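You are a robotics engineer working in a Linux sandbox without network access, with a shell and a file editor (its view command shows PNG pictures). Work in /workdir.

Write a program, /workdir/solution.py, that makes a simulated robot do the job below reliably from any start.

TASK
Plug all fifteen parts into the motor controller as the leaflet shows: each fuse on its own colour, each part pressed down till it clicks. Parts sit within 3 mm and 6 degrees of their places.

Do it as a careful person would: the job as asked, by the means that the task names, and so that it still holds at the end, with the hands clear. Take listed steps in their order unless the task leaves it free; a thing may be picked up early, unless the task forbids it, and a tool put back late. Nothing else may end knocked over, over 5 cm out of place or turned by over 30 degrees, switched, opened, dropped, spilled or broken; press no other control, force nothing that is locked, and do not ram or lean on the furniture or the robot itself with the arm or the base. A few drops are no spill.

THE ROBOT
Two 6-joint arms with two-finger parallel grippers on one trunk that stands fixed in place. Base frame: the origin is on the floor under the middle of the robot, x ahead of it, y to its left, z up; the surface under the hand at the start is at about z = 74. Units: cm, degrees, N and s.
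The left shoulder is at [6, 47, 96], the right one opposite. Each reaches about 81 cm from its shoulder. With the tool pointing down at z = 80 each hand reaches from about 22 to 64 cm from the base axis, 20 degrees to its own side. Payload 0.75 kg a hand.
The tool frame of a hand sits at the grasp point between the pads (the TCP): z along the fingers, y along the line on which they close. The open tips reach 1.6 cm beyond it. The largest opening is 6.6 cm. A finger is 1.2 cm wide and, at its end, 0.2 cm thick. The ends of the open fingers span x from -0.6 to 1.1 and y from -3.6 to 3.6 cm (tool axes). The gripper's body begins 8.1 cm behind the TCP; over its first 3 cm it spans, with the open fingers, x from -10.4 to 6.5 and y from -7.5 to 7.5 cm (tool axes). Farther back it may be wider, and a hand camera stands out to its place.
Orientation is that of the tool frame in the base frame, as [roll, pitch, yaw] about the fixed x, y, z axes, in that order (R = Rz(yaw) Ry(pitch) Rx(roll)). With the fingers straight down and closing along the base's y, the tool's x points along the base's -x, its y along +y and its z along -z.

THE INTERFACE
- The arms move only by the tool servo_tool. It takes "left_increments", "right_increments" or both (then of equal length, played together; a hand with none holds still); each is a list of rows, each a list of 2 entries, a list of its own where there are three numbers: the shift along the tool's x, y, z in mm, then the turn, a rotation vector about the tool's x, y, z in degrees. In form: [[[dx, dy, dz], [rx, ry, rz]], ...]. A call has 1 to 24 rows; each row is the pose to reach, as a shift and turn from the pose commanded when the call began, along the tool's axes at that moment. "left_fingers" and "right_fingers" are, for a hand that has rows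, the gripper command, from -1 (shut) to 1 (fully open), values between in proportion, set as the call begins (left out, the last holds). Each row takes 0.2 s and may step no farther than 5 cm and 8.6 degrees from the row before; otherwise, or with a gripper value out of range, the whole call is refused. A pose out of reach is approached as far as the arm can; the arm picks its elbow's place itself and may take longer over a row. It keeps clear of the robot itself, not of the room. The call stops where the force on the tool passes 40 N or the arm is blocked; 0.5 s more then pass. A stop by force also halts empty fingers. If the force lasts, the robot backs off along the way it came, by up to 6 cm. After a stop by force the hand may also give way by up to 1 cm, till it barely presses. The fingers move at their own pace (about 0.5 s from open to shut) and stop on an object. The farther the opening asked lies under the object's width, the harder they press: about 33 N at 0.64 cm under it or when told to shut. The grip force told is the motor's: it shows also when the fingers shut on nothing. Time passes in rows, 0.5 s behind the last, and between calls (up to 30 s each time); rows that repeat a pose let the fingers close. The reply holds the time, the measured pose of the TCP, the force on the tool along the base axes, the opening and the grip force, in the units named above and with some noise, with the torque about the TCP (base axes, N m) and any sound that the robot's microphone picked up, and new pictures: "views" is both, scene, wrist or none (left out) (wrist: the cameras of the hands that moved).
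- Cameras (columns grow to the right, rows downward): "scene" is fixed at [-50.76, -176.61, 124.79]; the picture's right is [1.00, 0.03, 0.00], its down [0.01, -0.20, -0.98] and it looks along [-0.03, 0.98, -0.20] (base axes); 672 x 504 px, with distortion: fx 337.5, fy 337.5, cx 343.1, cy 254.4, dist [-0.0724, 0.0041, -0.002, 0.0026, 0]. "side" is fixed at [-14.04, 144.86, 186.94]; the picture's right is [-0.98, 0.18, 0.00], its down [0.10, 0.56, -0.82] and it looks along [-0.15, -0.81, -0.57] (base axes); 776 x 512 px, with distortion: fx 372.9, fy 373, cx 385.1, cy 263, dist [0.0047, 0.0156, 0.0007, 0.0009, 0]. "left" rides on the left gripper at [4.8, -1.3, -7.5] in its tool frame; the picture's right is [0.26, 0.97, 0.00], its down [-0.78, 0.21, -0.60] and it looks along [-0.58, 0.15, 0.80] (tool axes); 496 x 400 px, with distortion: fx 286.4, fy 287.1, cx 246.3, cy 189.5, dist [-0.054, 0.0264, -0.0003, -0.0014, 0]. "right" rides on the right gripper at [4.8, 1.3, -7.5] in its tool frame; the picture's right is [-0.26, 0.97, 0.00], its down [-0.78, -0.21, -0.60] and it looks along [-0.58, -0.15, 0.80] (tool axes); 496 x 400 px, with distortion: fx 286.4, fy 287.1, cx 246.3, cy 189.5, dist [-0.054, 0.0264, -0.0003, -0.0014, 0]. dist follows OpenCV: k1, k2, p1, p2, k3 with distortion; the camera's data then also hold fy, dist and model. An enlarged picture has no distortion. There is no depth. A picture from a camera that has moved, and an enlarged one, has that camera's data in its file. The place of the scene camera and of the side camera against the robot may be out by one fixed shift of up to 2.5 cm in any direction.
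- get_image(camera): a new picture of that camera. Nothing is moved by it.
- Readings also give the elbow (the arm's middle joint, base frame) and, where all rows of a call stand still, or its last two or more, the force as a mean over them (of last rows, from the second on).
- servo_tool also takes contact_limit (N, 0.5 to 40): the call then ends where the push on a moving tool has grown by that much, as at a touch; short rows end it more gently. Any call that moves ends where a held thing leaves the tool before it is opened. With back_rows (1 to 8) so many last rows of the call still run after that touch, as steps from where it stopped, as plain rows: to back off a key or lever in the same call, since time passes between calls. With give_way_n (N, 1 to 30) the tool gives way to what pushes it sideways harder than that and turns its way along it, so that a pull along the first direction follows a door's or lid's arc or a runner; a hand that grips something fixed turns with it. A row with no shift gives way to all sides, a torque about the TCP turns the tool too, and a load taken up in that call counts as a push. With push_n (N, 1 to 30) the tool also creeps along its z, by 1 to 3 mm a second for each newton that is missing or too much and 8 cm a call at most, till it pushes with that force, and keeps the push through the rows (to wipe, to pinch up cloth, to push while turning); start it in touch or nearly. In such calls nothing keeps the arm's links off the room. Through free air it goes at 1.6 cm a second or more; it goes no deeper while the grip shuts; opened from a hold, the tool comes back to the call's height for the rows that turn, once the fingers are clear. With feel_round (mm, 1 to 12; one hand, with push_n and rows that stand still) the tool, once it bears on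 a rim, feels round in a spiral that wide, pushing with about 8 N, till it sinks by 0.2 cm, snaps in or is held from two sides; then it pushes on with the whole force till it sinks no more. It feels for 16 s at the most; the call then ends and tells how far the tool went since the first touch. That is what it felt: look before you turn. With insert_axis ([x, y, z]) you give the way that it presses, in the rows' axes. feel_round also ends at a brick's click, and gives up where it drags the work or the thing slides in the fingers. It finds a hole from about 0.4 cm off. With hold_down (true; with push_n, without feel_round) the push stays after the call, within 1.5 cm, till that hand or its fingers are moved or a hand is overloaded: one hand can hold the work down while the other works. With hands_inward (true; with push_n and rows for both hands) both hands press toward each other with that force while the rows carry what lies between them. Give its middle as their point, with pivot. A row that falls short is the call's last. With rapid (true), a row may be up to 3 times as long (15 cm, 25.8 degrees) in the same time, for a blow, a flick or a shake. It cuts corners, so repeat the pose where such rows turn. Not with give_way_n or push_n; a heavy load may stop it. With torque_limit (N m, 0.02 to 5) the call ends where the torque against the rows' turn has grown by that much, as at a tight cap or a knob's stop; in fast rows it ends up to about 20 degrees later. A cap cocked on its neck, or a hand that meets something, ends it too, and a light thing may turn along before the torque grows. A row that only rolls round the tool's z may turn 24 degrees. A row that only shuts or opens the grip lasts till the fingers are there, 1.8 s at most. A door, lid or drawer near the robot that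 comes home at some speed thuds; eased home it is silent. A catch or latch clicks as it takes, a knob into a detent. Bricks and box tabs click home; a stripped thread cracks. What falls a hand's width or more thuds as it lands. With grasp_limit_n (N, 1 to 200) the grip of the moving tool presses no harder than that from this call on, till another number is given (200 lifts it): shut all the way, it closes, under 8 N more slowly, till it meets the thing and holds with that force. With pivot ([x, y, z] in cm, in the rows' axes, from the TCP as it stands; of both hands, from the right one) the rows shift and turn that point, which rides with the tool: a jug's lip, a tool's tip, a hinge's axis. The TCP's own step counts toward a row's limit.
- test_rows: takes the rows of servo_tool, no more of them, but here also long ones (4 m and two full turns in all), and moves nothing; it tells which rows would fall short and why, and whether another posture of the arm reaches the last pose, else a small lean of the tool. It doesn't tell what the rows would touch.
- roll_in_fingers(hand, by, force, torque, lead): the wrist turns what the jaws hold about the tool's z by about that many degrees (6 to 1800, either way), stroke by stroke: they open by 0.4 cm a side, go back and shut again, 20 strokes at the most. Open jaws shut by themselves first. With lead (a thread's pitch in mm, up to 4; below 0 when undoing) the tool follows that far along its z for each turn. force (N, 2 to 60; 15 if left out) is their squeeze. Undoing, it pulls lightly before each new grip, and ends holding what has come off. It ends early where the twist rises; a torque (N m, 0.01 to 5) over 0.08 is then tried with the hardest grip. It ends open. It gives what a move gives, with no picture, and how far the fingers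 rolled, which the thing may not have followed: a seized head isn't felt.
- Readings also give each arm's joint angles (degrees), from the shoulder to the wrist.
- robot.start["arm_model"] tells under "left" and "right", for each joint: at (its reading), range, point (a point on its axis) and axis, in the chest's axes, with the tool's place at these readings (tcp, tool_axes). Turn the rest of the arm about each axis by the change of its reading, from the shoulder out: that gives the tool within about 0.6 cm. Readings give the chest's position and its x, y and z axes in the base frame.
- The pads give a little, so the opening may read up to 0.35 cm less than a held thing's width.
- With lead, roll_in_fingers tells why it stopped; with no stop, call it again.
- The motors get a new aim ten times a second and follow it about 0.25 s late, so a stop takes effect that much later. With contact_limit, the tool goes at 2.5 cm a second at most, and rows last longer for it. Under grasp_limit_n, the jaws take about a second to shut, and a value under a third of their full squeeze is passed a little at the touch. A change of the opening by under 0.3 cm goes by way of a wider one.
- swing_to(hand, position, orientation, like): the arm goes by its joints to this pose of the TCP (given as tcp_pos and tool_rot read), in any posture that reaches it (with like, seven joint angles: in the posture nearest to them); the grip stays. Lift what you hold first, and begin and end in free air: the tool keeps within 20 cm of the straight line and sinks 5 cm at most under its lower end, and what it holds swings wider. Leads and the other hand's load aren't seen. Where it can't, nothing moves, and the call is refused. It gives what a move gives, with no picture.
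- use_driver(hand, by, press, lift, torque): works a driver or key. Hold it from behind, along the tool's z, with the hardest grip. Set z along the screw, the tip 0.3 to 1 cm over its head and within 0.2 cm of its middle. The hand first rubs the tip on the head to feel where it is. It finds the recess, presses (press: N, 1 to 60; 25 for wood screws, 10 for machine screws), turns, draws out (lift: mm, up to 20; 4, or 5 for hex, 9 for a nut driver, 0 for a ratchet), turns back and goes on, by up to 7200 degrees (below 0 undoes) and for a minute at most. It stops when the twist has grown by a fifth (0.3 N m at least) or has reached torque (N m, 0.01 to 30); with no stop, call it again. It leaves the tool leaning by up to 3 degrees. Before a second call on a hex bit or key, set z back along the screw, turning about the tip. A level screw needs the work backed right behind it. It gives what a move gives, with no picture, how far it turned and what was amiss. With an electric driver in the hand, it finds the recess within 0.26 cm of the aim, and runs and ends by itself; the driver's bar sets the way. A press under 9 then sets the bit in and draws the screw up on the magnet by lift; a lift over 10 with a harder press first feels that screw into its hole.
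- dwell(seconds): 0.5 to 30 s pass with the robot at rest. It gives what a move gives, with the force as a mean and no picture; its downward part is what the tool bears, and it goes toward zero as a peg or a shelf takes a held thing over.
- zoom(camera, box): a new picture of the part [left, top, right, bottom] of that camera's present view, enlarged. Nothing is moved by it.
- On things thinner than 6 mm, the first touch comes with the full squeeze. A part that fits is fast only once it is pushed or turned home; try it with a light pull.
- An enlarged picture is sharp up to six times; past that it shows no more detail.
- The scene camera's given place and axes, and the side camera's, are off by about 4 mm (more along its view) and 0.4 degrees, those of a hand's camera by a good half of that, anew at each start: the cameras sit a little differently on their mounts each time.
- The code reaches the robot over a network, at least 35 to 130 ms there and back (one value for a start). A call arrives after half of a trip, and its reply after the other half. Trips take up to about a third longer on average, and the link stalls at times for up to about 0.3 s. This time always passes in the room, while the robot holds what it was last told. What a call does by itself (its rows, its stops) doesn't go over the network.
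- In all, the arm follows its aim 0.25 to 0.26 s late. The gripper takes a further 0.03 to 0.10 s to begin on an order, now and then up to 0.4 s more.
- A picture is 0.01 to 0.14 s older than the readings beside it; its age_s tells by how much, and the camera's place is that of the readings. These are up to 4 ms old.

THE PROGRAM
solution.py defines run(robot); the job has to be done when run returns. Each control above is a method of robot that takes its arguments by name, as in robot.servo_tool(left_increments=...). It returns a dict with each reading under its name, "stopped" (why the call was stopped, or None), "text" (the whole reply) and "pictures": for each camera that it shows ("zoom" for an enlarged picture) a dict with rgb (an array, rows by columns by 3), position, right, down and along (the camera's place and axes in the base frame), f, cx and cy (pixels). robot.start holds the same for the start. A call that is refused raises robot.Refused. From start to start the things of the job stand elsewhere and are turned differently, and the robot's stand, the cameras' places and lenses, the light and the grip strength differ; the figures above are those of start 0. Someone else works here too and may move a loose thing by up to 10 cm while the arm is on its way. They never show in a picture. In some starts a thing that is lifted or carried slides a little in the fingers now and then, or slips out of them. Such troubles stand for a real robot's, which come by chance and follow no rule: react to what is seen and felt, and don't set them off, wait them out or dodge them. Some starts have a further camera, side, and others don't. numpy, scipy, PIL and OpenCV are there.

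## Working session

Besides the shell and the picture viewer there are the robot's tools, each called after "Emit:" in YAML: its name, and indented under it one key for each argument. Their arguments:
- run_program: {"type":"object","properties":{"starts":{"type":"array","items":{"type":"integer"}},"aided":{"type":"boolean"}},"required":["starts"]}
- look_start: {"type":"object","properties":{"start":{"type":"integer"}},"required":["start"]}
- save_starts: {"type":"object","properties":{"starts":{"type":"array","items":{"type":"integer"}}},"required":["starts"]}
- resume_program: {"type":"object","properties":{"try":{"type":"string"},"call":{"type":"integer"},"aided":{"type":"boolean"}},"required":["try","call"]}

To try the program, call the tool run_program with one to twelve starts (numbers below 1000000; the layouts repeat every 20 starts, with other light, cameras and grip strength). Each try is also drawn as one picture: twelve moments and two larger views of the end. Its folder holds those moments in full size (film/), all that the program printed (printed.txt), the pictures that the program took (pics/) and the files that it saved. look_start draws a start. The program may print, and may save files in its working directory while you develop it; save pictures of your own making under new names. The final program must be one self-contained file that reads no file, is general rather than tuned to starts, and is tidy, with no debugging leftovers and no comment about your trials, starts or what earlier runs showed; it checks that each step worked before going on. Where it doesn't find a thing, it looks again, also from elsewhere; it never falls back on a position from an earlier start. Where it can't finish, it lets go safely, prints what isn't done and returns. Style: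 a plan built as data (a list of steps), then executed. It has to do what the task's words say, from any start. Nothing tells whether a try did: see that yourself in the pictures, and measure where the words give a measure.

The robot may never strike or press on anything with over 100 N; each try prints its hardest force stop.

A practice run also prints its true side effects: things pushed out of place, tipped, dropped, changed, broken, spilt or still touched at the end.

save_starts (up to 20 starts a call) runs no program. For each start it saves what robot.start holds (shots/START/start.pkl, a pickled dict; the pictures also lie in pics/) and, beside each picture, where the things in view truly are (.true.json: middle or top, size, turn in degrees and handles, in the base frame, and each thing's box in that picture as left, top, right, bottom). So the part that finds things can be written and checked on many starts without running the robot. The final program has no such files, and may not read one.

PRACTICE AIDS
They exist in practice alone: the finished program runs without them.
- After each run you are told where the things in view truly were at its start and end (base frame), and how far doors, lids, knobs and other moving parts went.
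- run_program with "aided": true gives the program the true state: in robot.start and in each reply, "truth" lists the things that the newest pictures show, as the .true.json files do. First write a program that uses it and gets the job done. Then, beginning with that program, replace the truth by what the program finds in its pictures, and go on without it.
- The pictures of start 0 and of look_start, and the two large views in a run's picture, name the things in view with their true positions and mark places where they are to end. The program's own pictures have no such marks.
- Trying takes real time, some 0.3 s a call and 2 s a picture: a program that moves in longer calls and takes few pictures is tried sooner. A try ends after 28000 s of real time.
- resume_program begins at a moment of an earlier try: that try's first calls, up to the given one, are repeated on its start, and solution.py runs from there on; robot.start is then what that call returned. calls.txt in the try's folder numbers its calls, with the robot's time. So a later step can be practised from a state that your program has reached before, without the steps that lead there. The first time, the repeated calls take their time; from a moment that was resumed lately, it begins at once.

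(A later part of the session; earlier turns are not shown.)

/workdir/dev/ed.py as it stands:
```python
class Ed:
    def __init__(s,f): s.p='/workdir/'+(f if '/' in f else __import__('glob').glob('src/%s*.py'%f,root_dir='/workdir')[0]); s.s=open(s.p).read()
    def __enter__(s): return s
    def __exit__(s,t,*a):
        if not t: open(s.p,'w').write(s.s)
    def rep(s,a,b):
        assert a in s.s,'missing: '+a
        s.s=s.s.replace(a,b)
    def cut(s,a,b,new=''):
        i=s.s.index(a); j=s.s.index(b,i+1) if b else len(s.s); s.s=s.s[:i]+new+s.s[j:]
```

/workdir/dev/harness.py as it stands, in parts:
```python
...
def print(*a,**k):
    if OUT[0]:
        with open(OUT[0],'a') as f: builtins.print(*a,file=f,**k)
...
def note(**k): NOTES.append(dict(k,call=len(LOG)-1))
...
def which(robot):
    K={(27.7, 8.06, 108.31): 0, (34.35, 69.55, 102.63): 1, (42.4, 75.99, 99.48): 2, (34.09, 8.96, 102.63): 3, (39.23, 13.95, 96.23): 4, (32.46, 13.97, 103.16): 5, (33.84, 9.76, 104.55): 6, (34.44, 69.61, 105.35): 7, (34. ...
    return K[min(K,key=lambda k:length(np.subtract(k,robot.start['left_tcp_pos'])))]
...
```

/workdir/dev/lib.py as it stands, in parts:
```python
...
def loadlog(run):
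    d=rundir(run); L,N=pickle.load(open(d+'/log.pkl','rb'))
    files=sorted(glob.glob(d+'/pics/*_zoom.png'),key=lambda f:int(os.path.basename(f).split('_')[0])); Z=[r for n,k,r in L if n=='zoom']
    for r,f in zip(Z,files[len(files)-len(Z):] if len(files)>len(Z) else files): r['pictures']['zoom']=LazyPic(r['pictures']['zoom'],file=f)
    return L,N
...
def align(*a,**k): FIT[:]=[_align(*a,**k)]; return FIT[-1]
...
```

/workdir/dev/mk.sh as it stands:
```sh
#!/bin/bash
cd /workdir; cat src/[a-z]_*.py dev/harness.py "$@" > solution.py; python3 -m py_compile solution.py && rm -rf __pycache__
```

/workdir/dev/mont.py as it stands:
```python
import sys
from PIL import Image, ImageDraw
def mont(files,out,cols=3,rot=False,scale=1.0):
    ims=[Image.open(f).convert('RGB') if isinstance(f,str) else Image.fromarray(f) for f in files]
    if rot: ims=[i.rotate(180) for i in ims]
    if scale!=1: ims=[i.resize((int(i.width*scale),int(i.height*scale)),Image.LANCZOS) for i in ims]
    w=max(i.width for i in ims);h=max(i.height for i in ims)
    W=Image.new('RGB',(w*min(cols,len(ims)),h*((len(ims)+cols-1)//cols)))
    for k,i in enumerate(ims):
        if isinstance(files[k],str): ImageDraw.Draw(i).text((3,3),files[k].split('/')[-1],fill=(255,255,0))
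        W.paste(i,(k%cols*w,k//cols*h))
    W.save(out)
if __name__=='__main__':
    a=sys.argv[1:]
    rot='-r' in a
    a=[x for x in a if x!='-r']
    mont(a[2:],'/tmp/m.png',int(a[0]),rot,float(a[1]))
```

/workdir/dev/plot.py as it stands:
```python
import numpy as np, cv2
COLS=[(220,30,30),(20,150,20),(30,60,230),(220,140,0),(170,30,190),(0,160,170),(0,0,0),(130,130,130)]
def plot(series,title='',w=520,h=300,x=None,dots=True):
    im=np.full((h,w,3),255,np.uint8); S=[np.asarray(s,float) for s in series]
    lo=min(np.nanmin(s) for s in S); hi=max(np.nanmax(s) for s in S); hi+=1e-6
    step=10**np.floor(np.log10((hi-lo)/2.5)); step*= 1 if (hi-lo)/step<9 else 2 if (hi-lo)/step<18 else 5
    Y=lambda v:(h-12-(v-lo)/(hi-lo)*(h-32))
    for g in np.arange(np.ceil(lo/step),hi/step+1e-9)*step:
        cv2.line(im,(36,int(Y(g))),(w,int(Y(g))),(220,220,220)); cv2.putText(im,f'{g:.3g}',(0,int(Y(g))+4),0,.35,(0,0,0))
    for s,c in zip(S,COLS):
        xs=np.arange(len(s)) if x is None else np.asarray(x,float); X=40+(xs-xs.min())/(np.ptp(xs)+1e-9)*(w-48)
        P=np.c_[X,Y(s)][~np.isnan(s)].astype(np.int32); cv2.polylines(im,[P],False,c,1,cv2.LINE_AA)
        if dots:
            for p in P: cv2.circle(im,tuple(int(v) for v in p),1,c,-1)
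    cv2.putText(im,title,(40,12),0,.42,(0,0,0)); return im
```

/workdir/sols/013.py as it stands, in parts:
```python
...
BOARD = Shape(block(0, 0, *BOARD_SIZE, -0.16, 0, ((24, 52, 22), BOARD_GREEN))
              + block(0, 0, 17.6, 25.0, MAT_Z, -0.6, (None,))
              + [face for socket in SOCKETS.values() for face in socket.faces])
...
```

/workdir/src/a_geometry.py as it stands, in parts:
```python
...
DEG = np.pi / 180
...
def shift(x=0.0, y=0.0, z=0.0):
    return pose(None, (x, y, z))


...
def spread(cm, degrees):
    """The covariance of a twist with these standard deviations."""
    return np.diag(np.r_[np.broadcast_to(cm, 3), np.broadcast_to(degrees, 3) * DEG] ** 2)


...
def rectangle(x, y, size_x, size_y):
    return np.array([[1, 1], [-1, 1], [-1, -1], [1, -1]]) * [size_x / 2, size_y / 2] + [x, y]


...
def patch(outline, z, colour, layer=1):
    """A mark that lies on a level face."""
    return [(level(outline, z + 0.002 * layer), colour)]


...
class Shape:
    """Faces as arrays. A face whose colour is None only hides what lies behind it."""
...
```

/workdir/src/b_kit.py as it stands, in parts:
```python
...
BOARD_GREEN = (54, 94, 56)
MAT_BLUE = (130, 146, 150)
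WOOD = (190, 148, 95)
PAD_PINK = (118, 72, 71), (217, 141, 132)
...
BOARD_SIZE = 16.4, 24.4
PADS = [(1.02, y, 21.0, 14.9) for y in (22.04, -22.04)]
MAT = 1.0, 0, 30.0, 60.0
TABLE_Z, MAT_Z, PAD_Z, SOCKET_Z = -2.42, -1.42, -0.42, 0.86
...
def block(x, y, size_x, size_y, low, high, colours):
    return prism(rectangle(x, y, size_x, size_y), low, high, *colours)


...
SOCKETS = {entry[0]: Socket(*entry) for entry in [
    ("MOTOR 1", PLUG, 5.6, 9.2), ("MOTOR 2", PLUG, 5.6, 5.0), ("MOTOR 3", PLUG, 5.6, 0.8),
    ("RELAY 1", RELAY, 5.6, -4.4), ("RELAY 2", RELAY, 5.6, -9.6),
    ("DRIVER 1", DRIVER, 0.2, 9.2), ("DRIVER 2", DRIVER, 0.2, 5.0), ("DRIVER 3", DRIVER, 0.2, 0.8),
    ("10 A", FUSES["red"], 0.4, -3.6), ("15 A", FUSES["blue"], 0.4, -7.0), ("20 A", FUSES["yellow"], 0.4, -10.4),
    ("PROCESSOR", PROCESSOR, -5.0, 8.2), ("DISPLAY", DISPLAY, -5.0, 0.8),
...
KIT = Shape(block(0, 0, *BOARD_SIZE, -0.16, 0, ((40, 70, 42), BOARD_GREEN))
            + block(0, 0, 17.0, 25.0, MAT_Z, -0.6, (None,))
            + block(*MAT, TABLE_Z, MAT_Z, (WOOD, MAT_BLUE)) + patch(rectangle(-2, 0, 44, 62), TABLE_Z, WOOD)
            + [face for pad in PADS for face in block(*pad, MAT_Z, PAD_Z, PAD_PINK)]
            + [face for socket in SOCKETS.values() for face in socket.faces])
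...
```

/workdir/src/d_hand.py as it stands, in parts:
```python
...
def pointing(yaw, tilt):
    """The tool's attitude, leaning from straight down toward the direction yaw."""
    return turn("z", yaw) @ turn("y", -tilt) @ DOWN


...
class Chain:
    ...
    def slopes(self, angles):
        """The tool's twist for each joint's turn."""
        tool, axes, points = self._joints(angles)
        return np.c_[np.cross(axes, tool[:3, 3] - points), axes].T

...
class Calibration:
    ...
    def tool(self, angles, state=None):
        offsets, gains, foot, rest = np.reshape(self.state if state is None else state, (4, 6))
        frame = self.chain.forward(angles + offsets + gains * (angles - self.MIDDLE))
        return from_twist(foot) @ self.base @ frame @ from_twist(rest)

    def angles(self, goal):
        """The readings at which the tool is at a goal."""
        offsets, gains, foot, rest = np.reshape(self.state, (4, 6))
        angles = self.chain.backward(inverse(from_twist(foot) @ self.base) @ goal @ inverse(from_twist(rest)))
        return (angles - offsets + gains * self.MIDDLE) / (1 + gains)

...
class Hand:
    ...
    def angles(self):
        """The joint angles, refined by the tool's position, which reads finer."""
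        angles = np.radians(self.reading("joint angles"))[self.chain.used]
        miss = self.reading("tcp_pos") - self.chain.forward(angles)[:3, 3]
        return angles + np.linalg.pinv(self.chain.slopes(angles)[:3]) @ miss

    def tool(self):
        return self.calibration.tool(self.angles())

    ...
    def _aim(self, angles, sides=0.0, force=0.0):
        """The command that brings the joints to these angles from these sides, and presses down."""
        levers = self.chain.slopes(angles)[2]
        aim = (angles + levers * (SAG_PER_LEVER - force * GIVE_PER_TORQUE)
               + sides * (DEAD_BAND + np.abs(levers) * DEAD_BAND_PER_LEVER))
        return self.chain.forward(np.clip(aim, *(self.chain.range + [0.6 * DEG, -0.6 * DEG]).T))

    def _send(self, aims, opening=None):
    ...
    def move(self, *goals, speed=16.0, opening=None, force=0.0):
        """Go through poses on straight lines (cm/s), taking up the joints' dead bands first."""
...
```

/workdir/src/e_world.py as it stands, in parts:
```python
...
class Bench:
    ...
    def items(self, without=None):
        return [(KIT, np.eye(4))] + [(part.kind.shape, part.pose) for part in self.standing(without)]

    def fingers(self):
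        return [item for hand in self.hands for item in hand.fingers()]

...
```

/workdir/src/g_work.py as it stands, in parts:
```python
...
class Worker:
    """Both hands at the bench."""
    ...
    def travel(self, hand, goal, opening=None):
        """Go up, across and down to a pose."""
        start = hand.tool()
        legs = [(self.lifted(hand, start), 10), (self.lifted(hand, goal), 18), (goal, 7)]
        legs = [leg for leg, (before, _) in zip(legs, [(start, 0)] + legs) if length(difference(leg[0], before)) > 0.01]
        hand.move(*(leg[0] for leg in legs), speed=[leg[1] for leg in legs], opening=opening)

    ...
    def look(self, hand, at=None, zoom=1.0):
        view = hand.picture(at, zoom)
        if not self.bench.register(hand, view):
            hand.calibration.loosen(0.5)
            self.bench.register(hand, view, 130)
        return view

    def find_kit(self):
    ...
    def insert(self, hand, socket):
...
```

View /tmp/m.png

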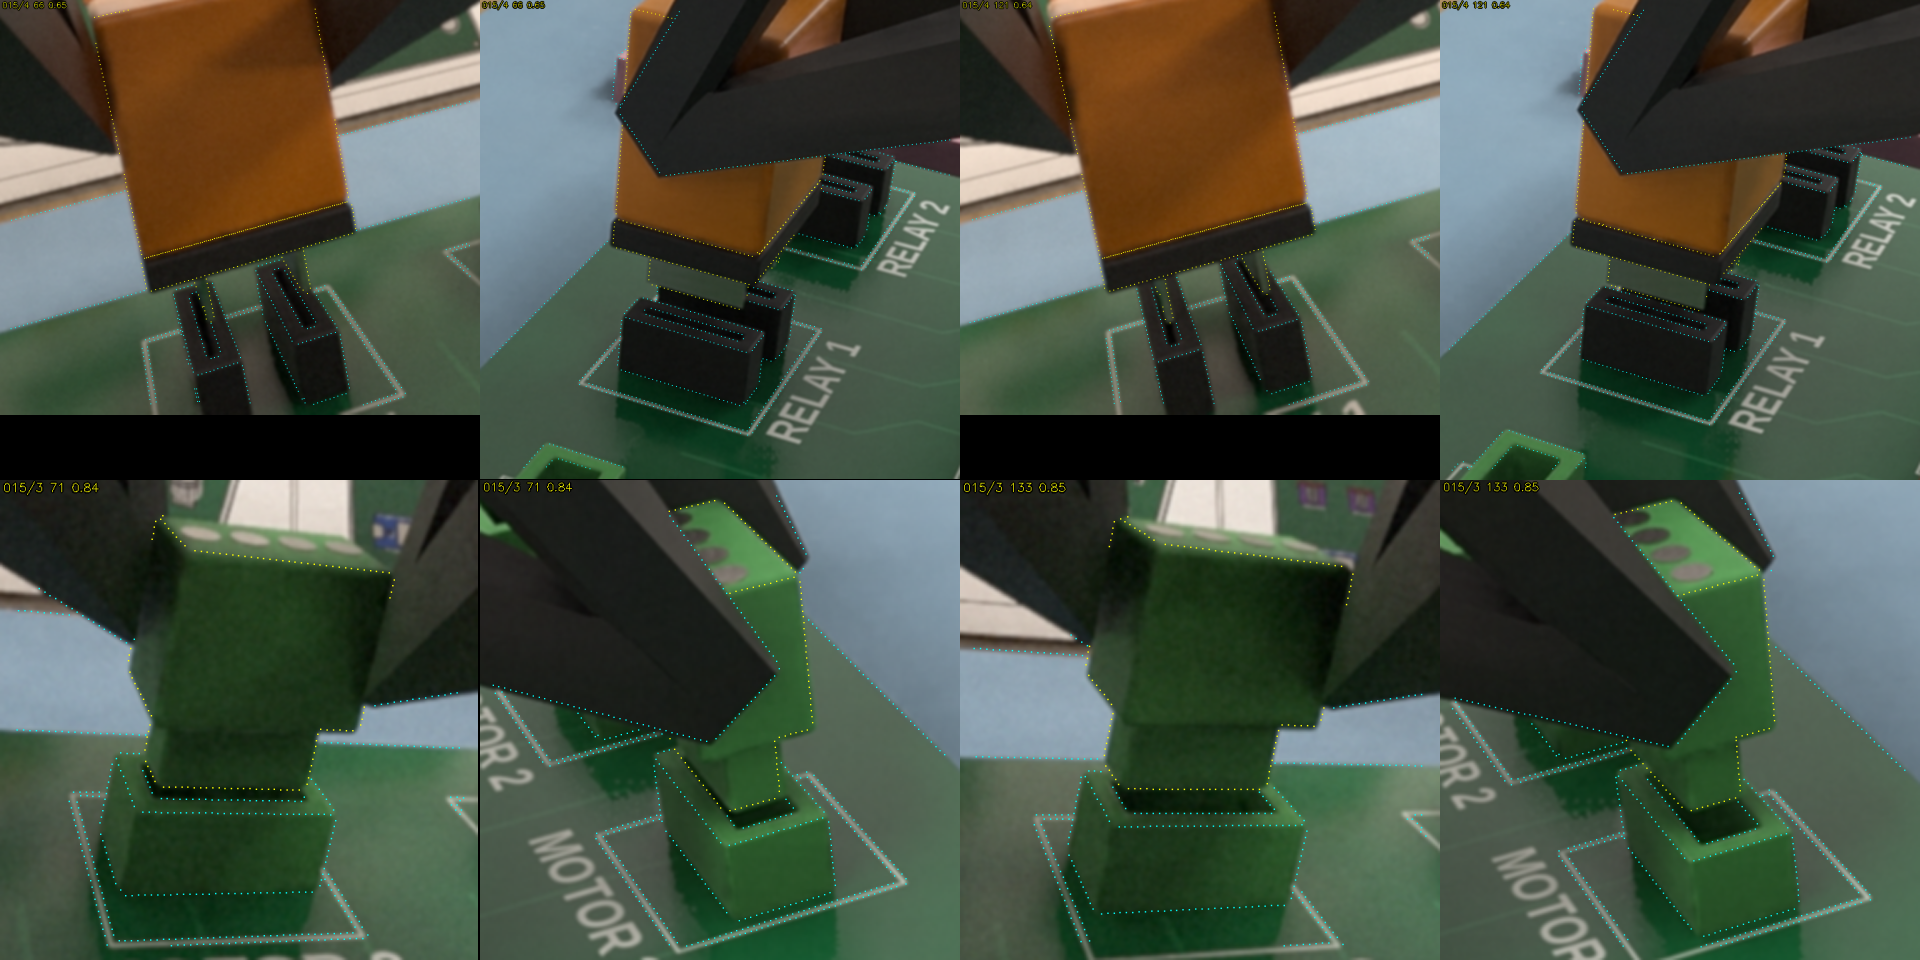

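```bash
cd /workdir && for r in 3 1 2; do echo "--- $r"; grep -v -E "sight|reg " runs/015_start$r/out.txt | grep -B2 -A9 entered | cut -c1-190 | sed 's/  */ /g'; done | head -120
```

```text
--- 3
82 move l [5.08 1.12 3.78] miss [-0.07 0.04 -0.12 0.24 0.04 -0.1 ] F [18.4, -19.2, -8.7] op 2.26 32.6 held [ 5.42 0.93 1.04 0.24 0.04 -0.1 ]
85 move l [5.1 0.93 3.35] miss [-0.03 -0.17 0.22 -0.01 -0.11 0.21] F [3.7, -5.4, 5.6] op 2.26 31.6 held [ 5.46 0.71 0.63 -0.01 -0.11 0.21]
85 entered [-0.14 -0.09 0.57 -0.01 -0.11 0.21]
86 move l [5.3 0.76 3.41] miss [ 0.2 -0.18 0.84 -0.31 -0.62 -0. ] F [-7.9, 8.6, 9.7] op 2.26 31.8 held [ 5.7 0.52 0.7 -0.32 -0.73 0.21]
87 press l 10 {} went [-0.02 0. -0.05 0.14 0.03 -0.04] F [7.1, -8.4, 6.1] op 2.26 31.5 held [ 5.68 0.53 0.65 -0.18 -0.7 0.17]
88 press l 14 {} went [-0.02 0.04 -0.04 0.09 0.01 0.22] F [6.2, -8.0, 9.4] op 2.26 31.8 held [ 5.66 0.58 0.61 -0.09 -0.7 0.39]
89 press l 0 {} went [0. 0.07 0. 0.11 0.07 0.1 ] F [5.0, -6.1, -2.7] op 2.26 32.4 held [ 5.66 0.66 0.61 0.02 -0.63 0.49]
90 move l [5.22 0.98 3.87] miss [-0.05 0.11 -0.2 0.03 0.38 0.04] F [13.2, -13.3, -9.4] op 2.26 32.2 held [ 5.59 0.77 1.15 0.05 -0.25 0.53]
92 home False
93 move l [5.15 0.98 3.95] miss [ 0.01 -0.09 0.1 0.28 -0.45 -0.42] F [-16.9, 15.0, 4.3] op 2.26 32.2 held [ 5.52 0.8 1.26 0.28 -0.45 -0.42]
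94 move l [5.25 0.91 3.57] miss [ 0.1 -0.16 0.47 -0.28 -0.29 -0.28] F [-10.7, 10.1, 6.5] op 2.26 31.9 held [ 5.61 0.7 0.88 -0.28 -0.29 -0.28]
94 blocked [ 0.01 -0.1 ] aim [-0.11 0.08]
--
131 move l [5.2 1.16 3.82] miss [-0.04 0.03 -0.01 -0.09 -0.15 -0.21] F [15.7, -16.7, -9.1] op 2.26 32.0 held [ 5.57 0.94 1.16 -0.09 -0.15 -0.21]
134 move l [5.18 1.04 3.3 ] miss [-0.05 -0.11 0.24 -0.22 -0.13 0.22] F [1.3, -3.6, 7.2] op 2.26 32.0 held [ 5.55 0.8 0.66 -0.22 -0.13 0.22]
134 entered [-0.05 -0. 0.6 -0.22 -0.13 0.22]
135 move l [5.29 0.93 3.32] miss [ 0.11 -0.11 0.81 -0.18 -0.58 -0.09] F [-16.9, 17.3, 12.1] op 2.26 31.9 held [ 5.69 0.68 0.67 -0.4 -0.71 0.13]
136 press l 10 {} went [-0. -0.03 -0.02 -0.01 0. -0.03] F [6.0, -7.4, 7.1] op 2.26 31.7 held [ 5.69 0.65 0.65 -0.41 -0.7 0.1 ]
137 press l 14 {} went [ 0. 0.02 -0.04 -0.04 -0.17 0.22] F [9.0, -11.0, 9.2] op 2.26 32.2 held [ 5.7 0.67 0.61 -0.45 -0.88 0.32]
138 press l 0 {} went [-0.03 0.08 -0.05 0.03 0.15 0.09] F [-1.4, 1.6, -2.5] op 2.26 31.6 held [ 5.66 0.76 0.56 -0.42 -0.72 0.41]
139 move l [5.14 1.2 3.25] miss [-0.12 0.19 -0.75 0.39 0.62 -0.01] F [15.7, -18.0, -14.7] op 2.26 32.3 held [ 5.52 0.96 0.6 -0.04 -0.11 0.4 ]
141 home False
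Traceback (most recent call last):
 File "solution.py", line 1469, in run
 try: experiment(Spy(robot))
--- 1
83 move r [ 0.05 -10.43 3.95] miss [ 0.02 -0.05 -0.17 -0.2 0.13 -0.01] F [12.4, 11.4, -7.5] op 0.42 20.2 held [ 0.24 -10.5 0.99 -0.2 0.13 -0.01]
86 move r [ 0.17 -10.38 3.74] miss [ 0.1 0.01 0.27 0.06 -0.25 0.14] F [3.8, 2.6, 7.7] op 0.42 20.0 held [ 0.34 -10.42 0.68 0.06 -0.25 0.14]
86 entered [-0.06 -0.02 0.62 0.06 -0.25 0.14]
87 move r [ 0.27 -10.24 3.66] miss [ 0.1 0.14 0.74 0.2 -0.66 -0.05] F [-6.7, -4.6, 12.4] op 0.42 19.9 held [ 0.48 -10.27 0.6 0.25 -0.91 0.09]
88 press r 10 {} went [-0. -0. -0.01 -0.05 -0.04 -0.03] F [-3.0, -2.6, 8.3] op 0.42 20.1 held [ 0.48 -10.27 0.59 0.21 -0.95 0.06]
89 press r 14 {} went [-0.02 -0.01 -0.04 0.02 0.01 0.03] F [2.6, 2.0, 11.1] op 0.42 19.7 held [ 0.46 -10.28 0.55 0.23 -0.94 0.1 ]
90 press r 0 {} went [-0.01 -0.01 0. 0.21 0.33 -0.3 ] F [-7.8, -7.8, -2.7] op 0.42 19.6 held [ 0.43 -10.28 0.55 0.44 -0.61 -0.2 ]
91 move r [ 0.11 -10.29 3.72] miss [-0.13 -0.03 -0.69 -0.36 0.49 -0.24] F [1.3, 1.2, -11.0] op 0.42 19.9 held [ 0.28 -10.33 0.66 0.08 -0.12 -0.44]
93 home False
94 move r [ -0.06 -10.57 3.65] miss [ 0.03 -0.08 -0.65 -0.28 0.59 -0.67] F [17.0, 15.4, -9.8] op 0.42 20.3 held [ 0.22 -10.54 0.5 -0.28 0.59 -0.67]
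95 move r [ -0.07 -10.54 3.64] miss [ 0.02 -0.06 0.09 -0.2 0.08 -0.19] F [9.9, 9.2, -2.9] op 0.42 20.3 held [ 0.24 -10.51 0.5 -0.2 0.08 -0.19]
95 entered [-0.16 -0.11 0.44 -0.2 0.08 -0.19]
96 move r [ 0.08 -10.47 3.59] miss [ 0.15 0.07 0.59 0.17 -0.47 -0.17] F [-6.4, -3.4, 11.3] op 0.42 19.6 held [ 0.42 -10.43 0.45 -0.03 -0.4 -0.36]
97 press r 10 {} went [-0. -0.03 -0. -0.06 0.04 -0.04] F [-0.9, -0.8, 9.3] op 0.42 19.9 held [ 0.41 -10.46 0.45 -0.09 -0.36 -0.4 ]
98 press r 14 {} went [ 0.02 -0.05 -0.02 0.21 0.16 -0.24] F [-7.3, -5.3, 12.6] op 0.42 20.2 held [ 0.43 -10.5 0.43 0.12 -0.19 -0.64]
 # 99 servo_tool t 115.0 | heard: snap
99 press r 18 {} went [-0.03 -0. -0.36 0.02 0.28 -0.33] F [-4.1, -4.5, 13.5] op 0.42 19.8 held [ 0.38 -10.5 0.07 0.13 0.08 -0.97]
99 home True
100 press r 1.0 {} went [-0.01 0. -0. 0.1 0.05 -0.28] F [-4.2, -4.3, 0.2] op 0.42 20.0 held [ 0.37 -10.5 0.07 0.23 0.13 -1.25]
101 press r 0 {'opening': 2.02} went [-0.05 0.03 -0.02 0.11 0.16 0.03] F [-1.8, -1.0, -1.3] op 2.02 0.2
102 move r [ 0.09 -10.52 5.7 ] miss [ 0.08 -0. 0. 0.05 -0.27 0.14] F [4.6, 3.5, -8.2] op 2.02 0.0
--
122 move l [-5.62 -8.86 3.96] miss [-0.14 0.15 -0.25 0.16 0.08 0.16] F [14.4, -16.4, -10.2] op 1.91 20.3 held [-5.24 -9.59 1.97 0.16 0.08 0.16]
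123 move l [-5.42 -9.08 3.6 ] miss [ 0.07 -0.07 0.14 -0.23 -0.25 0.05] F [-12.8, 13.7, 4.7] op 1.91 19.8 held [-5.03 -9.83 1.62 -0.23 -0.25 0.05]
123 entered [-0.03 -0.03 0.7 -0.23 -0.25 0.05]
124 move l [-5.31 -9.19 2.99] miss [ 0.11 -0.11 0.28 -0.19 -0.31 -0.07] F [-14.1, 17.5, 7.6] op 1.91 20.8 held [-4.91 -9.95 1.01 -0.42 -0.56 -0.02]
 # 125 servo_tool t 144.7 | heard: snap
125 press l 10 {} went [-0.02 0.06 -0.06 0.11 -0.04 -0.29] F [-0.6, 1.3, 9.7] op 1.91 20.3 held [-4.93 -9.89 0.94 -0.31 -0.6 -0.31]
125 home True
126 press l 1.0 {} went [ 0.02 -0. -0.03 -0.04 -0.15 -0.03] F [7.6, -7.8, 0.1] op 1.91 20.0 held [-4.91 -9.89 0.92 -0.35 -0.75 -0.34]
127 press l 0 {'opening': 3.51} went [ 0.03 -0.01 -0.02 0.11 -0.35 -0.18] F [-3.6, 3.9, -1.6] op 3.51 0.0
128 move l [-5.35 -9.1 5.13] miss [-0.07 0.04 -0.24 0.07 0.29 0.03] F [17.1, -18.1, -8.5] op 3.51 0.0
130 == 10 A t 148.4 right 0 35 [ 1.02 -22.13 -1.17] -> [ 0.4 -3.6 0.06] 0
131 move l [-11.94 25.88 9.17] miss [ 0.06 -0.12 0.17 0.21 -0.2 -0.33] F [9.4, -5.6, -5.5] op 3.51 0.0
--
174 move r [ 0.33 -3.72 3.85] miss [ 0.04 -0.04 -0.13 -0.16 0.07 0.01] F [14.3, 19.4, -7.4] op 0.42 19.7 held [ 0.38 -3.72 1.03 -0.16 0.07 0.01]
175 move r [ 0.4 -3.91 3.15] miss [ 0.11 -0.23 -0.08 -0.37 -0.1 -0.19] F [1.0, 0.8, 3.9] op 0.42 19.8 held [ 0.45 -3.93 0.33 -0.37 -0.1 -0.19]
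175 entered [ 0.05 -0.33 0.27 -0.37 -0.1 -0.19]
176 move r [ 0.59 -3.91 2.94] miss [ 0.19 0.01 0.26 0.34 -0.15 -0.13] F [-11.9, -13.7, 6.5] op 0.42 20.0 held [ 0.65 -3.9 0.12 -0.03 -0.26 -0.32]
177 press r 10 {} went [ 0.05 0.01 -0.01 -0.32 -0.08 0.14] F [-7.6, -9.4, 10.8] op 0.42 20.2 held [ 0.71 -3.91 0.1 -0.35 -0.34 -0.18]
178 press r 14 {} went [ 0.03 0. -0.02 -0.46 0.08 -0.14] F [-9.1, -10.2, 14.6] op 0.42 20.1 held [ 0.74 -3.93 0.09 -0.81 -0.25 -0.31]
179 press r 18 {} went [ 0.03 -0.01 0. 0.08 -0.02 -0.09] F [-0.1, 0.2, 18.1] op 0.42 20.1 held [ 0.77 -3.93 0.09 -0.73 -0.28 -0.4 ]
180 press r 22 {} went [ 0.08 -0.03 -0.06 -0.05 -0.03 0.01] F [3.5, 5.4, 21.6] op 0.42 19.9 held [ 0.85 -3.97 0.03 -0.78 -0.3 -0.39]
181 press r 26 {} went [ 0.03 -0.03 -0.01 -0.28 0.01 0.1 ] F [-3.3, -4.3, 25.3] op 0.42 19.8 held [ 0.88 -4.01 0.01 -1.07 -0.3 -0.29]
182 press r 30 {} went [ 0.04 -0.05 -0.01 -0.15 -0.03 -0.1 ] F [-1.3, -2.9, 28.1] op 0.42 20.3 held [ 0.92 -4.07 0. -1.21 -0.33 -0.4 ]
183 press r 0 {} went [ 0.01 -0.03 -0.07 -0.11 0.03 0.06] F [11.8, 13.8, -3.6] op 0.42 19.7 held [ 0.93 -4.1 -0.07 -1.32 -0.3 -0.33]
184 move r [ 0.89 -4.18 4.4 ] miss [ 0.03 -0.15 0.23 0. -0. 0.04] F [15.9, 19.9, -6.6] op 0.42 20.2 held [ 0.96 -4.25 1.59 -1.32 -0.3 -0.29]
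--
201 move r [ 0.03 -3.71 3.69] miss [-0.13 -0.07 -0.16 -0.21 0.17 -0.06] F [13.1, 15.6, -9.2] op 0.42 19.9 held [ 0.18 -3.75 1. -0.21 0.17 -0.06]
202 move r [ 0.52 -3.9 3.17] miss [ 0.35 -0.26 0.07 0.06 -0.02 -0.39] F [-2.0, -1.6, 3.4] op 0.42 19.6 held [ 0.67 -3.92 0.48 0.06 -0.02 -0.39]
202 entered [ 0.27 -0.32 0.42 0.06 -0.02 -0.39]
203 move r [ 0.73 -3.87 2.8 ] miss [ 0.21 0.03 0.25 0.42 -0.11 0.02] F [-10.9, -14.4, 5.5] op 0.42 20.0 held [ 0.89 -3.87 0.11 0.48 -0.13 -0.37]
204 press r 10 {} went [ 0.03 -0.01 -0.04 -0.15 0.08 0.24] F [1.7, 4.5, 8.6] op 0.42 19.9 held [ 0.91 -3.89 0.08 0.33 -0.06 -0.13]
205 press r 14 {} went [ 0.03 -0.02 -0.04 0.04 -0.16 -0.15] F [-4.9, -5.8, 15.1] op 0.42 20.2 held [ 0.95 -3.91 0.03 0.37 -0.22 -0.28]
206 press r 18 {} went [ 0.01 -0.01 -0.02 0.06 -0.22 -0.07] F [5.3, 7.7, 16.6] op 0.42 19.8 held [ 0.97 -3.92 0.01 0.44 -0.44 -0.35]
207 press r 22 {} went [-0. -0. -0.01 0.11 -0.2 -0.04] F [5.4, 7.8, 19.3] op 0.42 20.3 held [ 0.98 -3.92 -0. 0.54 -0.63 -0.4 ]
208 press r 26 {} went [-0.02 -0.01 0.02 0.14 -0.39 -0.01] F [-6.0, -9.1, 23.8] op 0.42 19.8 held [ 0.97 -3.92 0.02 0.69 -1.02 -0.4 ]
209 press r 30 {} went [-0.01 0. -0.02 0.17 -0.33 -0.25] F [-0.7, -0.6, 29.4] op 0.42 19.9 held [ 0.98 -3.91 0. 0.86 -1.35 -0.66]
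210 press r 0 {} went [ 0.02 -0.01 0.01 -0.11 -0.1 0.11] F [9.0, 11.4, -2.6] op 0.42 20.4 held [ 1. -3.93 0.01 0.75 -1.46 -0.54]
211 move r [ 0.75 -4.14 3.96] miss [-0.04 -0.2 -0.08 -0.23 0.05 0.05] F [13.3, 15.8, -9.1] op 0.42 19.9 held [ 0.96 -4.14 1.27 0.52 -1.4 -0.49]
--- 2
49 move l [0.22 9.11 3.65] miss [-0.07 -0.03 -0.04 -0.03 0.33 -0.29] F [0.5, -1.5, -6.6] op 1.97 32.9 held [ 0.19 9.24 1.12 -0.03 0.33 -0.29]
50 move l [0.2 9. 3.22] miss [-0.09 -0.15 0.28 0.04 0.19 -0.16] F [-18.0, 13.8, 10.8] op 1.99 33.5 held [ 0.18 9.13 0.69 0.04 0.19 -0.16]
50 entered [-0.02 -0.07 0.63 0.04 0.19 -0.16]
51 move l [0.22 8.99 3.2 ] miss [ 0.02 -0.01 0.81 -0.06 -0.02 0.1 ] F [-5.1, 2.1, 14.4] op 1.99 33.1 held [ 0.2 9.12 0.67 -0.01 0.17 -0.07]
52 press l 10 {} went [-0.01 0.03 -0.05 0.11 -0.02 -0.05] F [0.4, -1.5, 8.1] op 1.99 32.9 held [ 0.19 9.16 0.62 0.1 0.16 -0.12]
53 press l 14 {} went [-0.02 0.07 -0.32 -0.12 0.01 -0.18] F [6.3, -5.7, 8.9] op 1.99 33.7 held [ 0.17 9.22 0.3 -0.02 0.17 -0.3 ]
 # 54 servo_tool t 71.2 | heard: snap
54 press l 18 {} went [-0.01 -0. -0.18 -0.01 -0.22 0.06] F [12.3, -11.9, 14.1] op 1.99 32.6 held [ 0.16 9.21 0.12 -0.03 -0.04 -0.24]
54 home True
55 press l 1.0 {} went [-0.04 0.01 0.04 0.13 -0.01 -0.05] F [0.2, 0.6, -2.1] op 1.99 33.0 held [ 0.13 9.23 0.16 0.1 -0.05 -0.29]
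56 press l 0 {'opening': 3.59} went [-0.01 -0.01 0.01 -0.12 0.04 0.13] F [-1.2, 1.0, -2.6] op 3.58 0.0
57 move l [0.12 8.97 5.27] miss [ 0. -0.12 0.07 -0.26 0.13 -0.14] F [8.6, -7.2, -6.6] op 3.58 0.0
--
148 move l [-0.06 0.94 3.44] miss [ 0.06 0. -0.28 0.29 0.09 -0.07] F [15.8, -20.8, -9.0] op 1.97 33.2 held [ 0.08 0.95 0.88 0.29 0.09 -0.07]
149 move l [-0.03 0.74 3.11] miss [ 0.09 -0.19 0.14 0.1 -0.18 -0.48] F [5.6, -9.4, 6.2] op 1.97 33.7 held [ 0.11 0.74 0.55 0.1 -0.18 -0.48]
149 entered [-0.09 -0.06 0.49 0.1 -0.18 -0.48]
150 move l [0.07 0.64 3.07] miss [ 0.1 -0.11 0.65 0.18 -0.51 -0.22] F [-15.5, 18.4, 10.5] op 1.97 33.3 held [ 0.24 0.64 0.51 0.28 -0.69 -0.7 ]
151 press l 10 {} went [-0. -0.01 -0.03 0.07 0. -0.07] F [7.0, -8.8, 8.3] op 1.97 32.5 held [ 0.24 0.63 0.48 0.35 -0.69 -0.77]
152 press l 14 {} went [-0.03 0.04 -0.18 -0.04 -0.2 -0.05] F [-2.9, 6.9, 9.5] op 1.97 32.9 held [ 0.21 0.68 0.31 0.31 -0.89 -0.82]
 # 153 servo_tool t 190.6 | heard: snap
153 press l 18 {} went [ 0.03 0.03 -0.21 -0.08 -0.07 0.19] F [2.5, -2.7, 15.3] op 1.97 33.3 held [ 0.25 0.7 0.1 0.24 -0.96 -0.63]
153 home True
154 press l 1.0 {} went [-0.02 0.03 0.04 -0.12 -0.21 -0.03] F [6.0, -8.0, -2.9] op 1.97 32.7 held [ 0.24 0.72 0.14 0.11 -1.17 -0.66]
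155 press l 0 {'opening': 3.5700000000000003} went [-0.04 0.04 -0.01 0.12 0.12 0.05] F [-1.0, 2.6, -3.2] op 3.58 0.1
156 move l [0.03 0.78 5.28] miss [ 0.03 0.01 0.09 -0.18 -0.14 0.1 ] F [16.0, -19.9, -8.4] op 3.58 0.1
--
176 move l [-5.18 1.07 3.58] miss [-0.11 0.25 -0.26 0.07 0.24 -0.09] F [12.3, -16.0, -8.5] op 4.48 32.9 held [-5.16 1.12 0.9 0.07 0.24 -0.09]
177 move l [-4.99 0.8 3.35] miss [ 0.08 -0.02 0.27 -0.16 -0.16 0.04] F [-13.4, 18.8, 4.4] op 4.48 32.4 held [-4.95 0.83 0.68 -0.16 -0.16 0.04]
177 entered [ 0.05 0.03 0.62 -0.16 -0.16 0.04]
178 move l [-4.97 0.7 3.29] miss [ 0.02 -0.1 0.75 -0.05 -0.36 -0.25] F [-12.8, 14.6, 14.6] op 4.48 33.2 held [-4.92 0.73 0.61 -0.21 -0.52 -0.21]
179 press l 10 {} went [-0.01 0.01 0. 0.01 -0.07 -0.14] F [7.6, -12.8, 9.6] op 4.48 33.2 held [-4.92 0.74 0.61 -0.2 -0.6 -0.36]
180 press l 14 {} went [ 0.01 0.02 -0.23 0.39 0.07 -0.52] F [-9.0, 12.1, 12.0] op 4.48 33.1 held [-4.92 0.78 0.38 0.18 -0.52 -0.88]
```

```bash
cd /workdir && cat > /tmp/a.py <<'E'
exec(open('/workdir/dev/lib.py').read())
for run in ('015/4','014/5','013/1','011/1'):
    L,N=loadlog(run)
    T=[(i,n,r['truth']) for i,(n,k,r) in enumerate(L) if r.get('truth')]
    print(run,len(T))
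    if T: print(T[-1][0],T[-1][1],str(T[-1][2])[:700])
L,N=loadlog('015/4'); print(L[68][2]['text'])
E
python3 /tmp/a.py; grep -h -B3 "reg " runs/015_start3/out.txt | grep -E "move|reg" | sed -n 40,80p | cut -c1-170 | sed 's/  */ /g'
```

```text
015/4 0
014/5 0
013/1 0
011/1 0
t: 90.9
left_tcp_pos: [55.69, 7.7, 84.8]
left_tool_rot: [176.1, 24.6, 95.4]
left_wrist_force: [-13.4, 7.9, 0.7]
left_wrist_torque: [-0.03, -0.24, 0.09]
left_opening: 6.6
left_grip_force: 0.0
left_joint angles: [33.3, 53.0, 0.0, 49.2, 18.9, 60.2, -57.4]
left_elbow: [29.0, 31.9, 109.29]
right_tcp_pos: [61.31, -6.35, 80.56]
right_tool_rot: [178.6, 45.4, 174.7]
right_wrist_force: [-2.0, 0.6, 7.1]
right_wrist_torque: [-0.21, 0.35, -0.26]
right_opening: 2.59
right_grip_force: 32.9
right_joint angles: [45.3, 64.9, 0.0, 42.1, -45.0, 49.0, 73.1]
right_elbow: [26.88, -25.91, 103.31]
right joints allow a turn about the tool's z of: [100.0, -240.0]
chest position: [-0.02, -0.01, 96.0]
chest axes: [[1.0, 0.0, 0.0001], [0.0, 1.0, 0.0], [-0.0001, 0.0, 1.0]]
47 reg r 0.73 338 [ 0.02 -0.09 -0.04 -0.15 0.1 0. ] 
47 reg l 0.96 345 [ 0.02 -0.04 0. 0. 0.02 0. ] 
48 move r [-10.68 0.11 1.47] miss [ 0.14 0.04 -0.05 -0.21 -0.07 0.04] F [-8.7, -12.5, 2.9] op 1.98 32.2 held [-10.86 0.04 -1.07 -0.23 -0.01 30.04]
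50 reg r 0.81 373 [-0.06 0.03 0.01 -0.07 0.15 -0.08] 
50 reg l 0.96 345 [-0.01 0. -0.01 -0.01 -0.02 -0.01] 
54 move r [-10.69 0.11 3.79] miss [ 0.04 0.05 0.04 -0.05 -0.07 0.09] F [2.8, 3.6, -8.0] op 3.59 0.1
55 reg r 0.78 599 [-0.03 -0.04 0.02 0.12 -0.1 0.07] 
56 reg l 0.94 344 [-0.02 0.03 0. 0.01 -0.03 -0.09] 
57 move r [-11.91 -26.11 9.09] miss [ 0.09 -0.11 0.09 -0.09 -0.02 -0.08] F [10.3, 5.8, -5.0] op 3.59 0.0
58 move l [-11.28 -0.11 4.02] miss [ 0.02 -0.06 0.04 -0.14 -0.01 -0.24] F [-6.2, 12.2, 4.8] op 4.0 0.1
59 reg l 0.83 385 [-0.03 0.16 -0.1 -0.05 0.24 -0.04] 
60 move l [-11.19 0.04 2.27] miss [ 0.05 0.06 -0.02 -0.08 0.27 0.09] F [-6.5, 13.5, 4.1] op 4.0 0.0
61 reg l 0.82 293 [ 0.06 -0.05 0.09 0.02 0.1 0.15] 
64 move l [-11.06 -0.16 2.94] miss [ 0.07 -0.04 0.39 0.18 -0.12 -0.1 ] F [4.1, -6.1, -8.0] op 2.26 31.9 held [-10.69 -0.11 0.12 0.82 0.2 32.31]
65 move l [5.31 0.99 4.69] miss [ 0.05 -0.01 0.11 0.18 -0.15 0.15] F [-16.7, 15.3, 4.1] op 2.26 32.0 held [ 5.66 0.8 1.87 0.18 -0.15 0.15]
66 move r [ 1.27 -12.5 8.45] miss [-0.11 -0.03 -0.15 -0.31 0.19 0. ] F [-16.6, -7.4, 1.3] op 6.58 0.1
68 reg l 0.87 800 [-0.08 -0.13 -0.09 -0.34 -0.16 -0.15] 
68 reg r 0.88 658 [ 0.05 0.02 0. -0.06 -0.23 0.13] 
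69 move l [5.2 1.03 3.77] miss [-0.06 0.02 -0.22 -0.03 0.24 -0.06] F [4.9, -5.0, 2.6] op 2.26 31.5 held [ 5.53 0.82 1.04 -0.03 0.24 -0.06]
71 reg l 0.83 738 [ 0. 0.03 -0.01 0.07 -0.02 -0.06] 
71 reg r 0.87 733 [-0.09 -0.11 -0.04 -0.13 0.25 -0.32] 
81 move l [5.25 1.07 3.53] miss [ 0.08 -0.04 0.39 0. -0.27 0.09] F [-15.2, 15.6, 8.4] op 2.26 32.2 held [ 5.61 0.87 0.8 0. -0.27 0.09]
82 move l [5.08 1.12 3.78] miss [-0.07 0.04 -0.12 0.24 0.04 -0.1 ] F [18.4, -19.2, -8.7] op 2.26 32.6 held [ 5.42 0.93 1.04 0.24 0.04 -0.1 ]
84 reg l 0.81 721 [-0.07 0.01 -0.04 -0.08 0.09 0.02] 
84 reg r 0.88 760 [-0.06 0.01 0.01 -0.03 0.06 0.02] 
90 move l [5.22 0.98 3.87] miss [-0.05 0.11 -0.2 0.03 0.38 0.04] F [13.2, -13.3, -9.4] op 2.26 32.2 held [ 5.59 0.77 1.15 0.05 -0.25 0.53]
92 reg l 0.81 757 [-0.05 0.04 0.03 -0.01 -0.11 0.04] 
92 reg r 0.84 746 [-0.03 0.05 0. -0.06 -0.03 0.06] 
102 move l [5.24 1.06 3.53] miss [ 0.09 -0.04 0.44 -0.1 -0.33 -0.2 ] F [-11.9, 12.8, 7.7] op 2.26 32.2 held [ 5.6 0.87 0.85 -0.1 -0.33 -0.2 ]
103 move l [5.18 1.1 3.91] miss [ 0.04 0.02 0.07 0.25 -0.23 0.09] F [17.3, -18.0, -9.5] op 2.26 31.6 held [ 5.55 0.93 1.23 0.25 -0.23 0.09]
105 reg l 0.83 759 [-0. -0.01 0.01 0.01 0.03 0.02] 
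105 reg r 0.85 740 [-0.05 0.01 -0. 0.05 -0.15 -0.1 ] 
116 move l [5.22 0.97 3.49] miss [ 0.01 -0.13 0.4 -0.29 -0.46 0.15] F [-15.0, 14.2, 7.4] op 2.26 32.0 held [ 5.59 0.76 0.81 -0.29 -0.46 0.15]
117 move l [5.27 1.02 3.94] miss [ 0.04 -0.09 0.1 -0.05 -0.29 0.08] F [5.6, -5.2, -9.7] op 2.26 32.0 held [ 5.63 0.81 1.26 -0.05 -0.29 0.08]
119 reg l 0.84 773 [-0. 0. -0.01 -0.04 0.02 0.01] 
119 reg r 0.85 714 [-0.03 -0.01 -0.02 0.07 -0.04 0.02] 
130 move l [5.26 0.97 3.39] miss [ 0.03 -0.16 0.31 -0.25 -0.25 -0.37] F [-17.3, 17.0, 8.5] op 2.26 32.2 held [ 5.63 0.74 0.72 -0.25 -0.25 -0.37]
131 move l [5.2 1.16 3.82] miss [-0.04 0.03 -0.01 -0.09 -0.15 -0.21] F [15.7, -16.7, -9.1] op 2.26 32.0 held [ 5.57 0.94 1.16 -0.09 -0.15 -0.21]
133 reg l 0.82 760 [ 0. 0.03 -0.02 0.05 -0.03 -0.07] 
133 reg r 0.83 744 [ 0. 0.01 0.01 -0.03 0.02 -0.02] 
139 move l [5.14 1.2 3.25] miss [-0.12 0.19 -0.75 0.39 0.62 -0.01] F [15.7, -18.0, -14.7] op 2.26 32.3 held [ 5.52 0.96 0.6 -0.04 -0.11 0.4 ]
```

```bash
cd /workdir && cat > /tmp/e.py <<'E'
import sys; sys.path.insert(0,'/workdir/dev')
from ed import Ed
with Ed('b') as e:
    e.cut('KIT = Shape(','LEVELS =','''BOARD = Shape(block(0, 0, *BOARD_SIZE, -0.16, 0, ((40, 70, 42), BOARD_GREEN))
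              + block(0, 0, 17.0, 25.0, MAT_Z, -0.6, (None,))
              + [face for socket in SOCKETS.values() for face in socket.faces])
TRAY = Shape(block(*MAT, TABLE_Z, MAT_Z, (WOOD, MAT_BLUE)) + patch(rectangle(-2, 0, 44, 62), TABLE_Z, WOOD)
             + [face for pad in PADS for face in block(*pad, MAT_Z, PAD_Z, PAD_PINK)])
''')
with Ed('e') as e:
    e.rep('''            fit = align([(view, [(KIT, board)] + hand.fingers())], [0], board, spread(2, 4), (24, 12, 6, 3), 3)
''','''            scene = [(BOARD, board), (TRAY, board)] + hand.fingers()
            fit = align([(view, scene)], [0, 1], board, spread(2, 4), (24, 12, 6, 3), 3)
''')
    e.rep('''    """The kit and its parts, in the board's frame."""

    def __init__(self, hands):
        self.hands, self.parts = hands, []
''','''    """The kit and its parts. The board can slide on the tray, so the hands go by one of them at a time."""

    def __init__(self, hands):
        self.hands, self.parts = hands, []
        self.landmark, self.calibrations = None, {}

    def go_by(self, landmark):
        """Take the board or the tray as the frame of all poses. Each hand has a calibration for either."""
        self.landmark = landmark
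        for hand in self.hands:
            hand.calibration = self.calibrations.setdefault((hand, landmark), deepcopy(hand.calibration))
''')
    e.rep("return [(KIT, np.eye(4))] + [","return [(BOARD, np.eye(4)), (TRAY, np.eye(4))] + [")
    e.rep("self.items(without)[1:]","self.items(without)[2:]")
    e.rep('''        fit = align([(view, scene)], [0], tool, freedom, (reach, 12, 4))
''','''        movers = [i for i, shape in enumerate((BOARD, TRAY)) if self.landmark in (None, shape)]
        fit = align([(view, scene)], movers, tool, freedom, (reach, 12, 4))
''')
with Ed('a') as e:
    e.rep('from copy import copy\n','from copy import copy, deepcopy\n'); e.rep('from scipy.spatial import ConvexHull\n','')
E
python3 /tmp/e.py && cat > dev/e7.py <<'E'
def experiment(robot):
    n=which(robot); w=Worker(robot); w.find_parts=lambda h:None; w.find_kit(); w.bench.go_by(BOARD)
    side,name,yaw,tilt={1:(1,'RELAY 1',0,45),2:(0,'MOTOR 3',-30,45),3:(0,'DRIVER 3',0,35),4:(1,'20 A',0,30)}[n]
    h=w.hands[side]; s=SOCKETS[name]; home=shift(0,0,4.5)@s.seat@pointing(yaw,tilt); w.travel(h,home); at=s.seat[:3,3]
    w.look(h,at,1.6); rng=np.random.default_rng(n)
    def joints(d,style,tag):
        q=h.angles(); t0=h.tool(); sd=np.sign(d)
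        aims={0:[h._aim(q+d,sd)],1:[h._aim(q,-sd*.6),h._aim(q+d,sd)],2:[h._aim(q+d*u,sd) for u in (0,.5,1,1)]}[style]
        h._send(aims); J=h.chain.slopes(q)[:3]
        note(tag=tag,style=style,q=q,d=d,q1=h.angles(),aim=aims[-1])
        print(N(),tag,style,'want',J@d*10,'err',(J@(h.angles()-q-d))*10,'dq',d/DEG,'got',(h.angles()-q)/DEG)
    for k in range(54):
        use=[[3,4],[0,4]][k%2]; style=(k//2)%3
        q=h.angles(); J=h.chain.slopes(q)[:3]
        want=rng.normal(0,.1,2)+.5*(home[:2,3]-h.tool()[:2,3]); d=np.zeros(6); d[use]=np.linalg.solve(J[:,use+[1]],np.r_[want,0])[:2]
        joints(d,style,'w' if use[0]==3 else 'b')
        if k%3==0: w.look(h,at,1.6)
        if k%6==5:
            for dz in (-.2,-.2,-.4,.8):
                J=h.chain.slopes(h.angles())[:3]; d=np.zeros(6); d[1]=dz/J[2,1]; joints(d,2,'s')
                if dz in(-.4,.8): w.look(h,at,1.6)
            h.move(shift(z=1.5)@home,home,speed=4)
E
dev/mk.sh dev/e7.py && cat dev/fake.py
```

```text
# a crude stand-in for the robot, to catch programming errors before a real try
exec(open('/workdir/dev/lib.py').read())
class Fake:
    class Refused(Exception): pass
    def __init__(s):
        s.b=nominal(); s.start=s.b.hands[0].link.robot.start; s.r=s.b.hands[0].link.readings; s.C={h.side:h.read_pose() for h in s.b.hands}; s.q={h.side:h.angles() for h in s.b.hands}
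    def hand(s,side): return s.b.hands[side=='right']
    def go(s,h,T):
        qc=h.chain.backward(T); z=h.chain.slopes(qc)[2]; b=DEAD_BAND+np.abs(z)*DEAD_BAND_PER_LEVER; q=s.q[h.side]=np.clip(s.q[h.side],qc-z*SAG_PER_LEVER-b,qc-z*SAG_PER_LEVER+b); F=h.chain.forward(q)
        s.r.update({h.side+'_tcp_pos':F[:3,3].tolist(),h.side+'_tool_rot':Rotation.from_matrix(F[:3,:3]).as_euler('xyz',degrees=True).tolist(),h.side+'_joint angles':np.insert(q/DEG,2,0).tolist()})
    def swing_to(s,hand,position,orientation):
        s.C[hand]=pose(Rotation.from_euler('xyz',orientation,degrees=True).as_matrix(),position); s.go(s.hand(hand),s.C[hand]); return dict(s.r,text='',stopped=None)
    def servo_tool(s,**k):
        side='left' if 'left_increments' in k else 'right'; h=s.hand(side); C=s.C[side]; out={}
        for a,b in k[side+'_increments']: s.C[side]=C@from_twist(np.r_[np.array(a)/10,np.array(b)*DEG]); s.go(h,s.C[side])
        s.r['t']+=.6+.2*len(k[side+'_increments'])
        if side+'_fingers' in k:
            o=(k[side+'_fingers']+1)*3.3
            if o<.1:
                p=min((p for p in s.b.parts if p.pose is not None),key=lambda p:length(p.middle()-h.tool()[:3,3])); h.part=p; h.in_hand=inverse(h.tool())@p.pose; p.pose=None; y=apply(h.in_hand,p.kind.shape.points)[:,1]; o=np.ptp(y); h.in_hand=shift(y=-(y.min()+y.max())/2)@h.in_hand
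            elif h.part: h.part.pose=h.held(); h.part.pose[2,3]+=.2; h.part=None
            s.r[side+'_opening']=o
        if h.part and abs(h.held()[1,3])<12 and -.6<h.held()[2,3]-h.part.kind.seat_z<0: out['heard']='snap'
        return dict(s.r,text='',stopped=None,**out)
    def zoom(s,camera,box):
        h=s.hand(camera); z=496/(box[2]-box[0]); pic=dict(rgb=np.zeros((400,496,3)),f=h.lens['f']*z,cx=(h.lens['cx']-box[0])*z,cy=(h.lens['cy']-box[1])*z)
        items=s.b.items()+[(fingertips(e.reading('opening')),e.tool()) for e in s.b.hands]+[(e.part.kind.shape,e.held()) for e in s.b.hands if e.part]
        d=Drawing(View(pic,h.tool()@h.mount),items); pic['rgb']=np.nan_to_num(np.vstack([a.colours for a,_ in items]+[[150]*3])[d.face],nan=100).astype(np.uint8)
        return dict(stopped=None,text='',pictures=dict(zoom=pic))
F=Fake(); exec(open('/workdir/dev/harness.py').read()); OUT[0]='/tmp/fake.txt'; open(OUT[0],'w')
if len(sys.argv)>1: exec(open(sys.argv[1]).read()); which=lambda r:int(sys.argv[2])
experiment(Spy(F))
```

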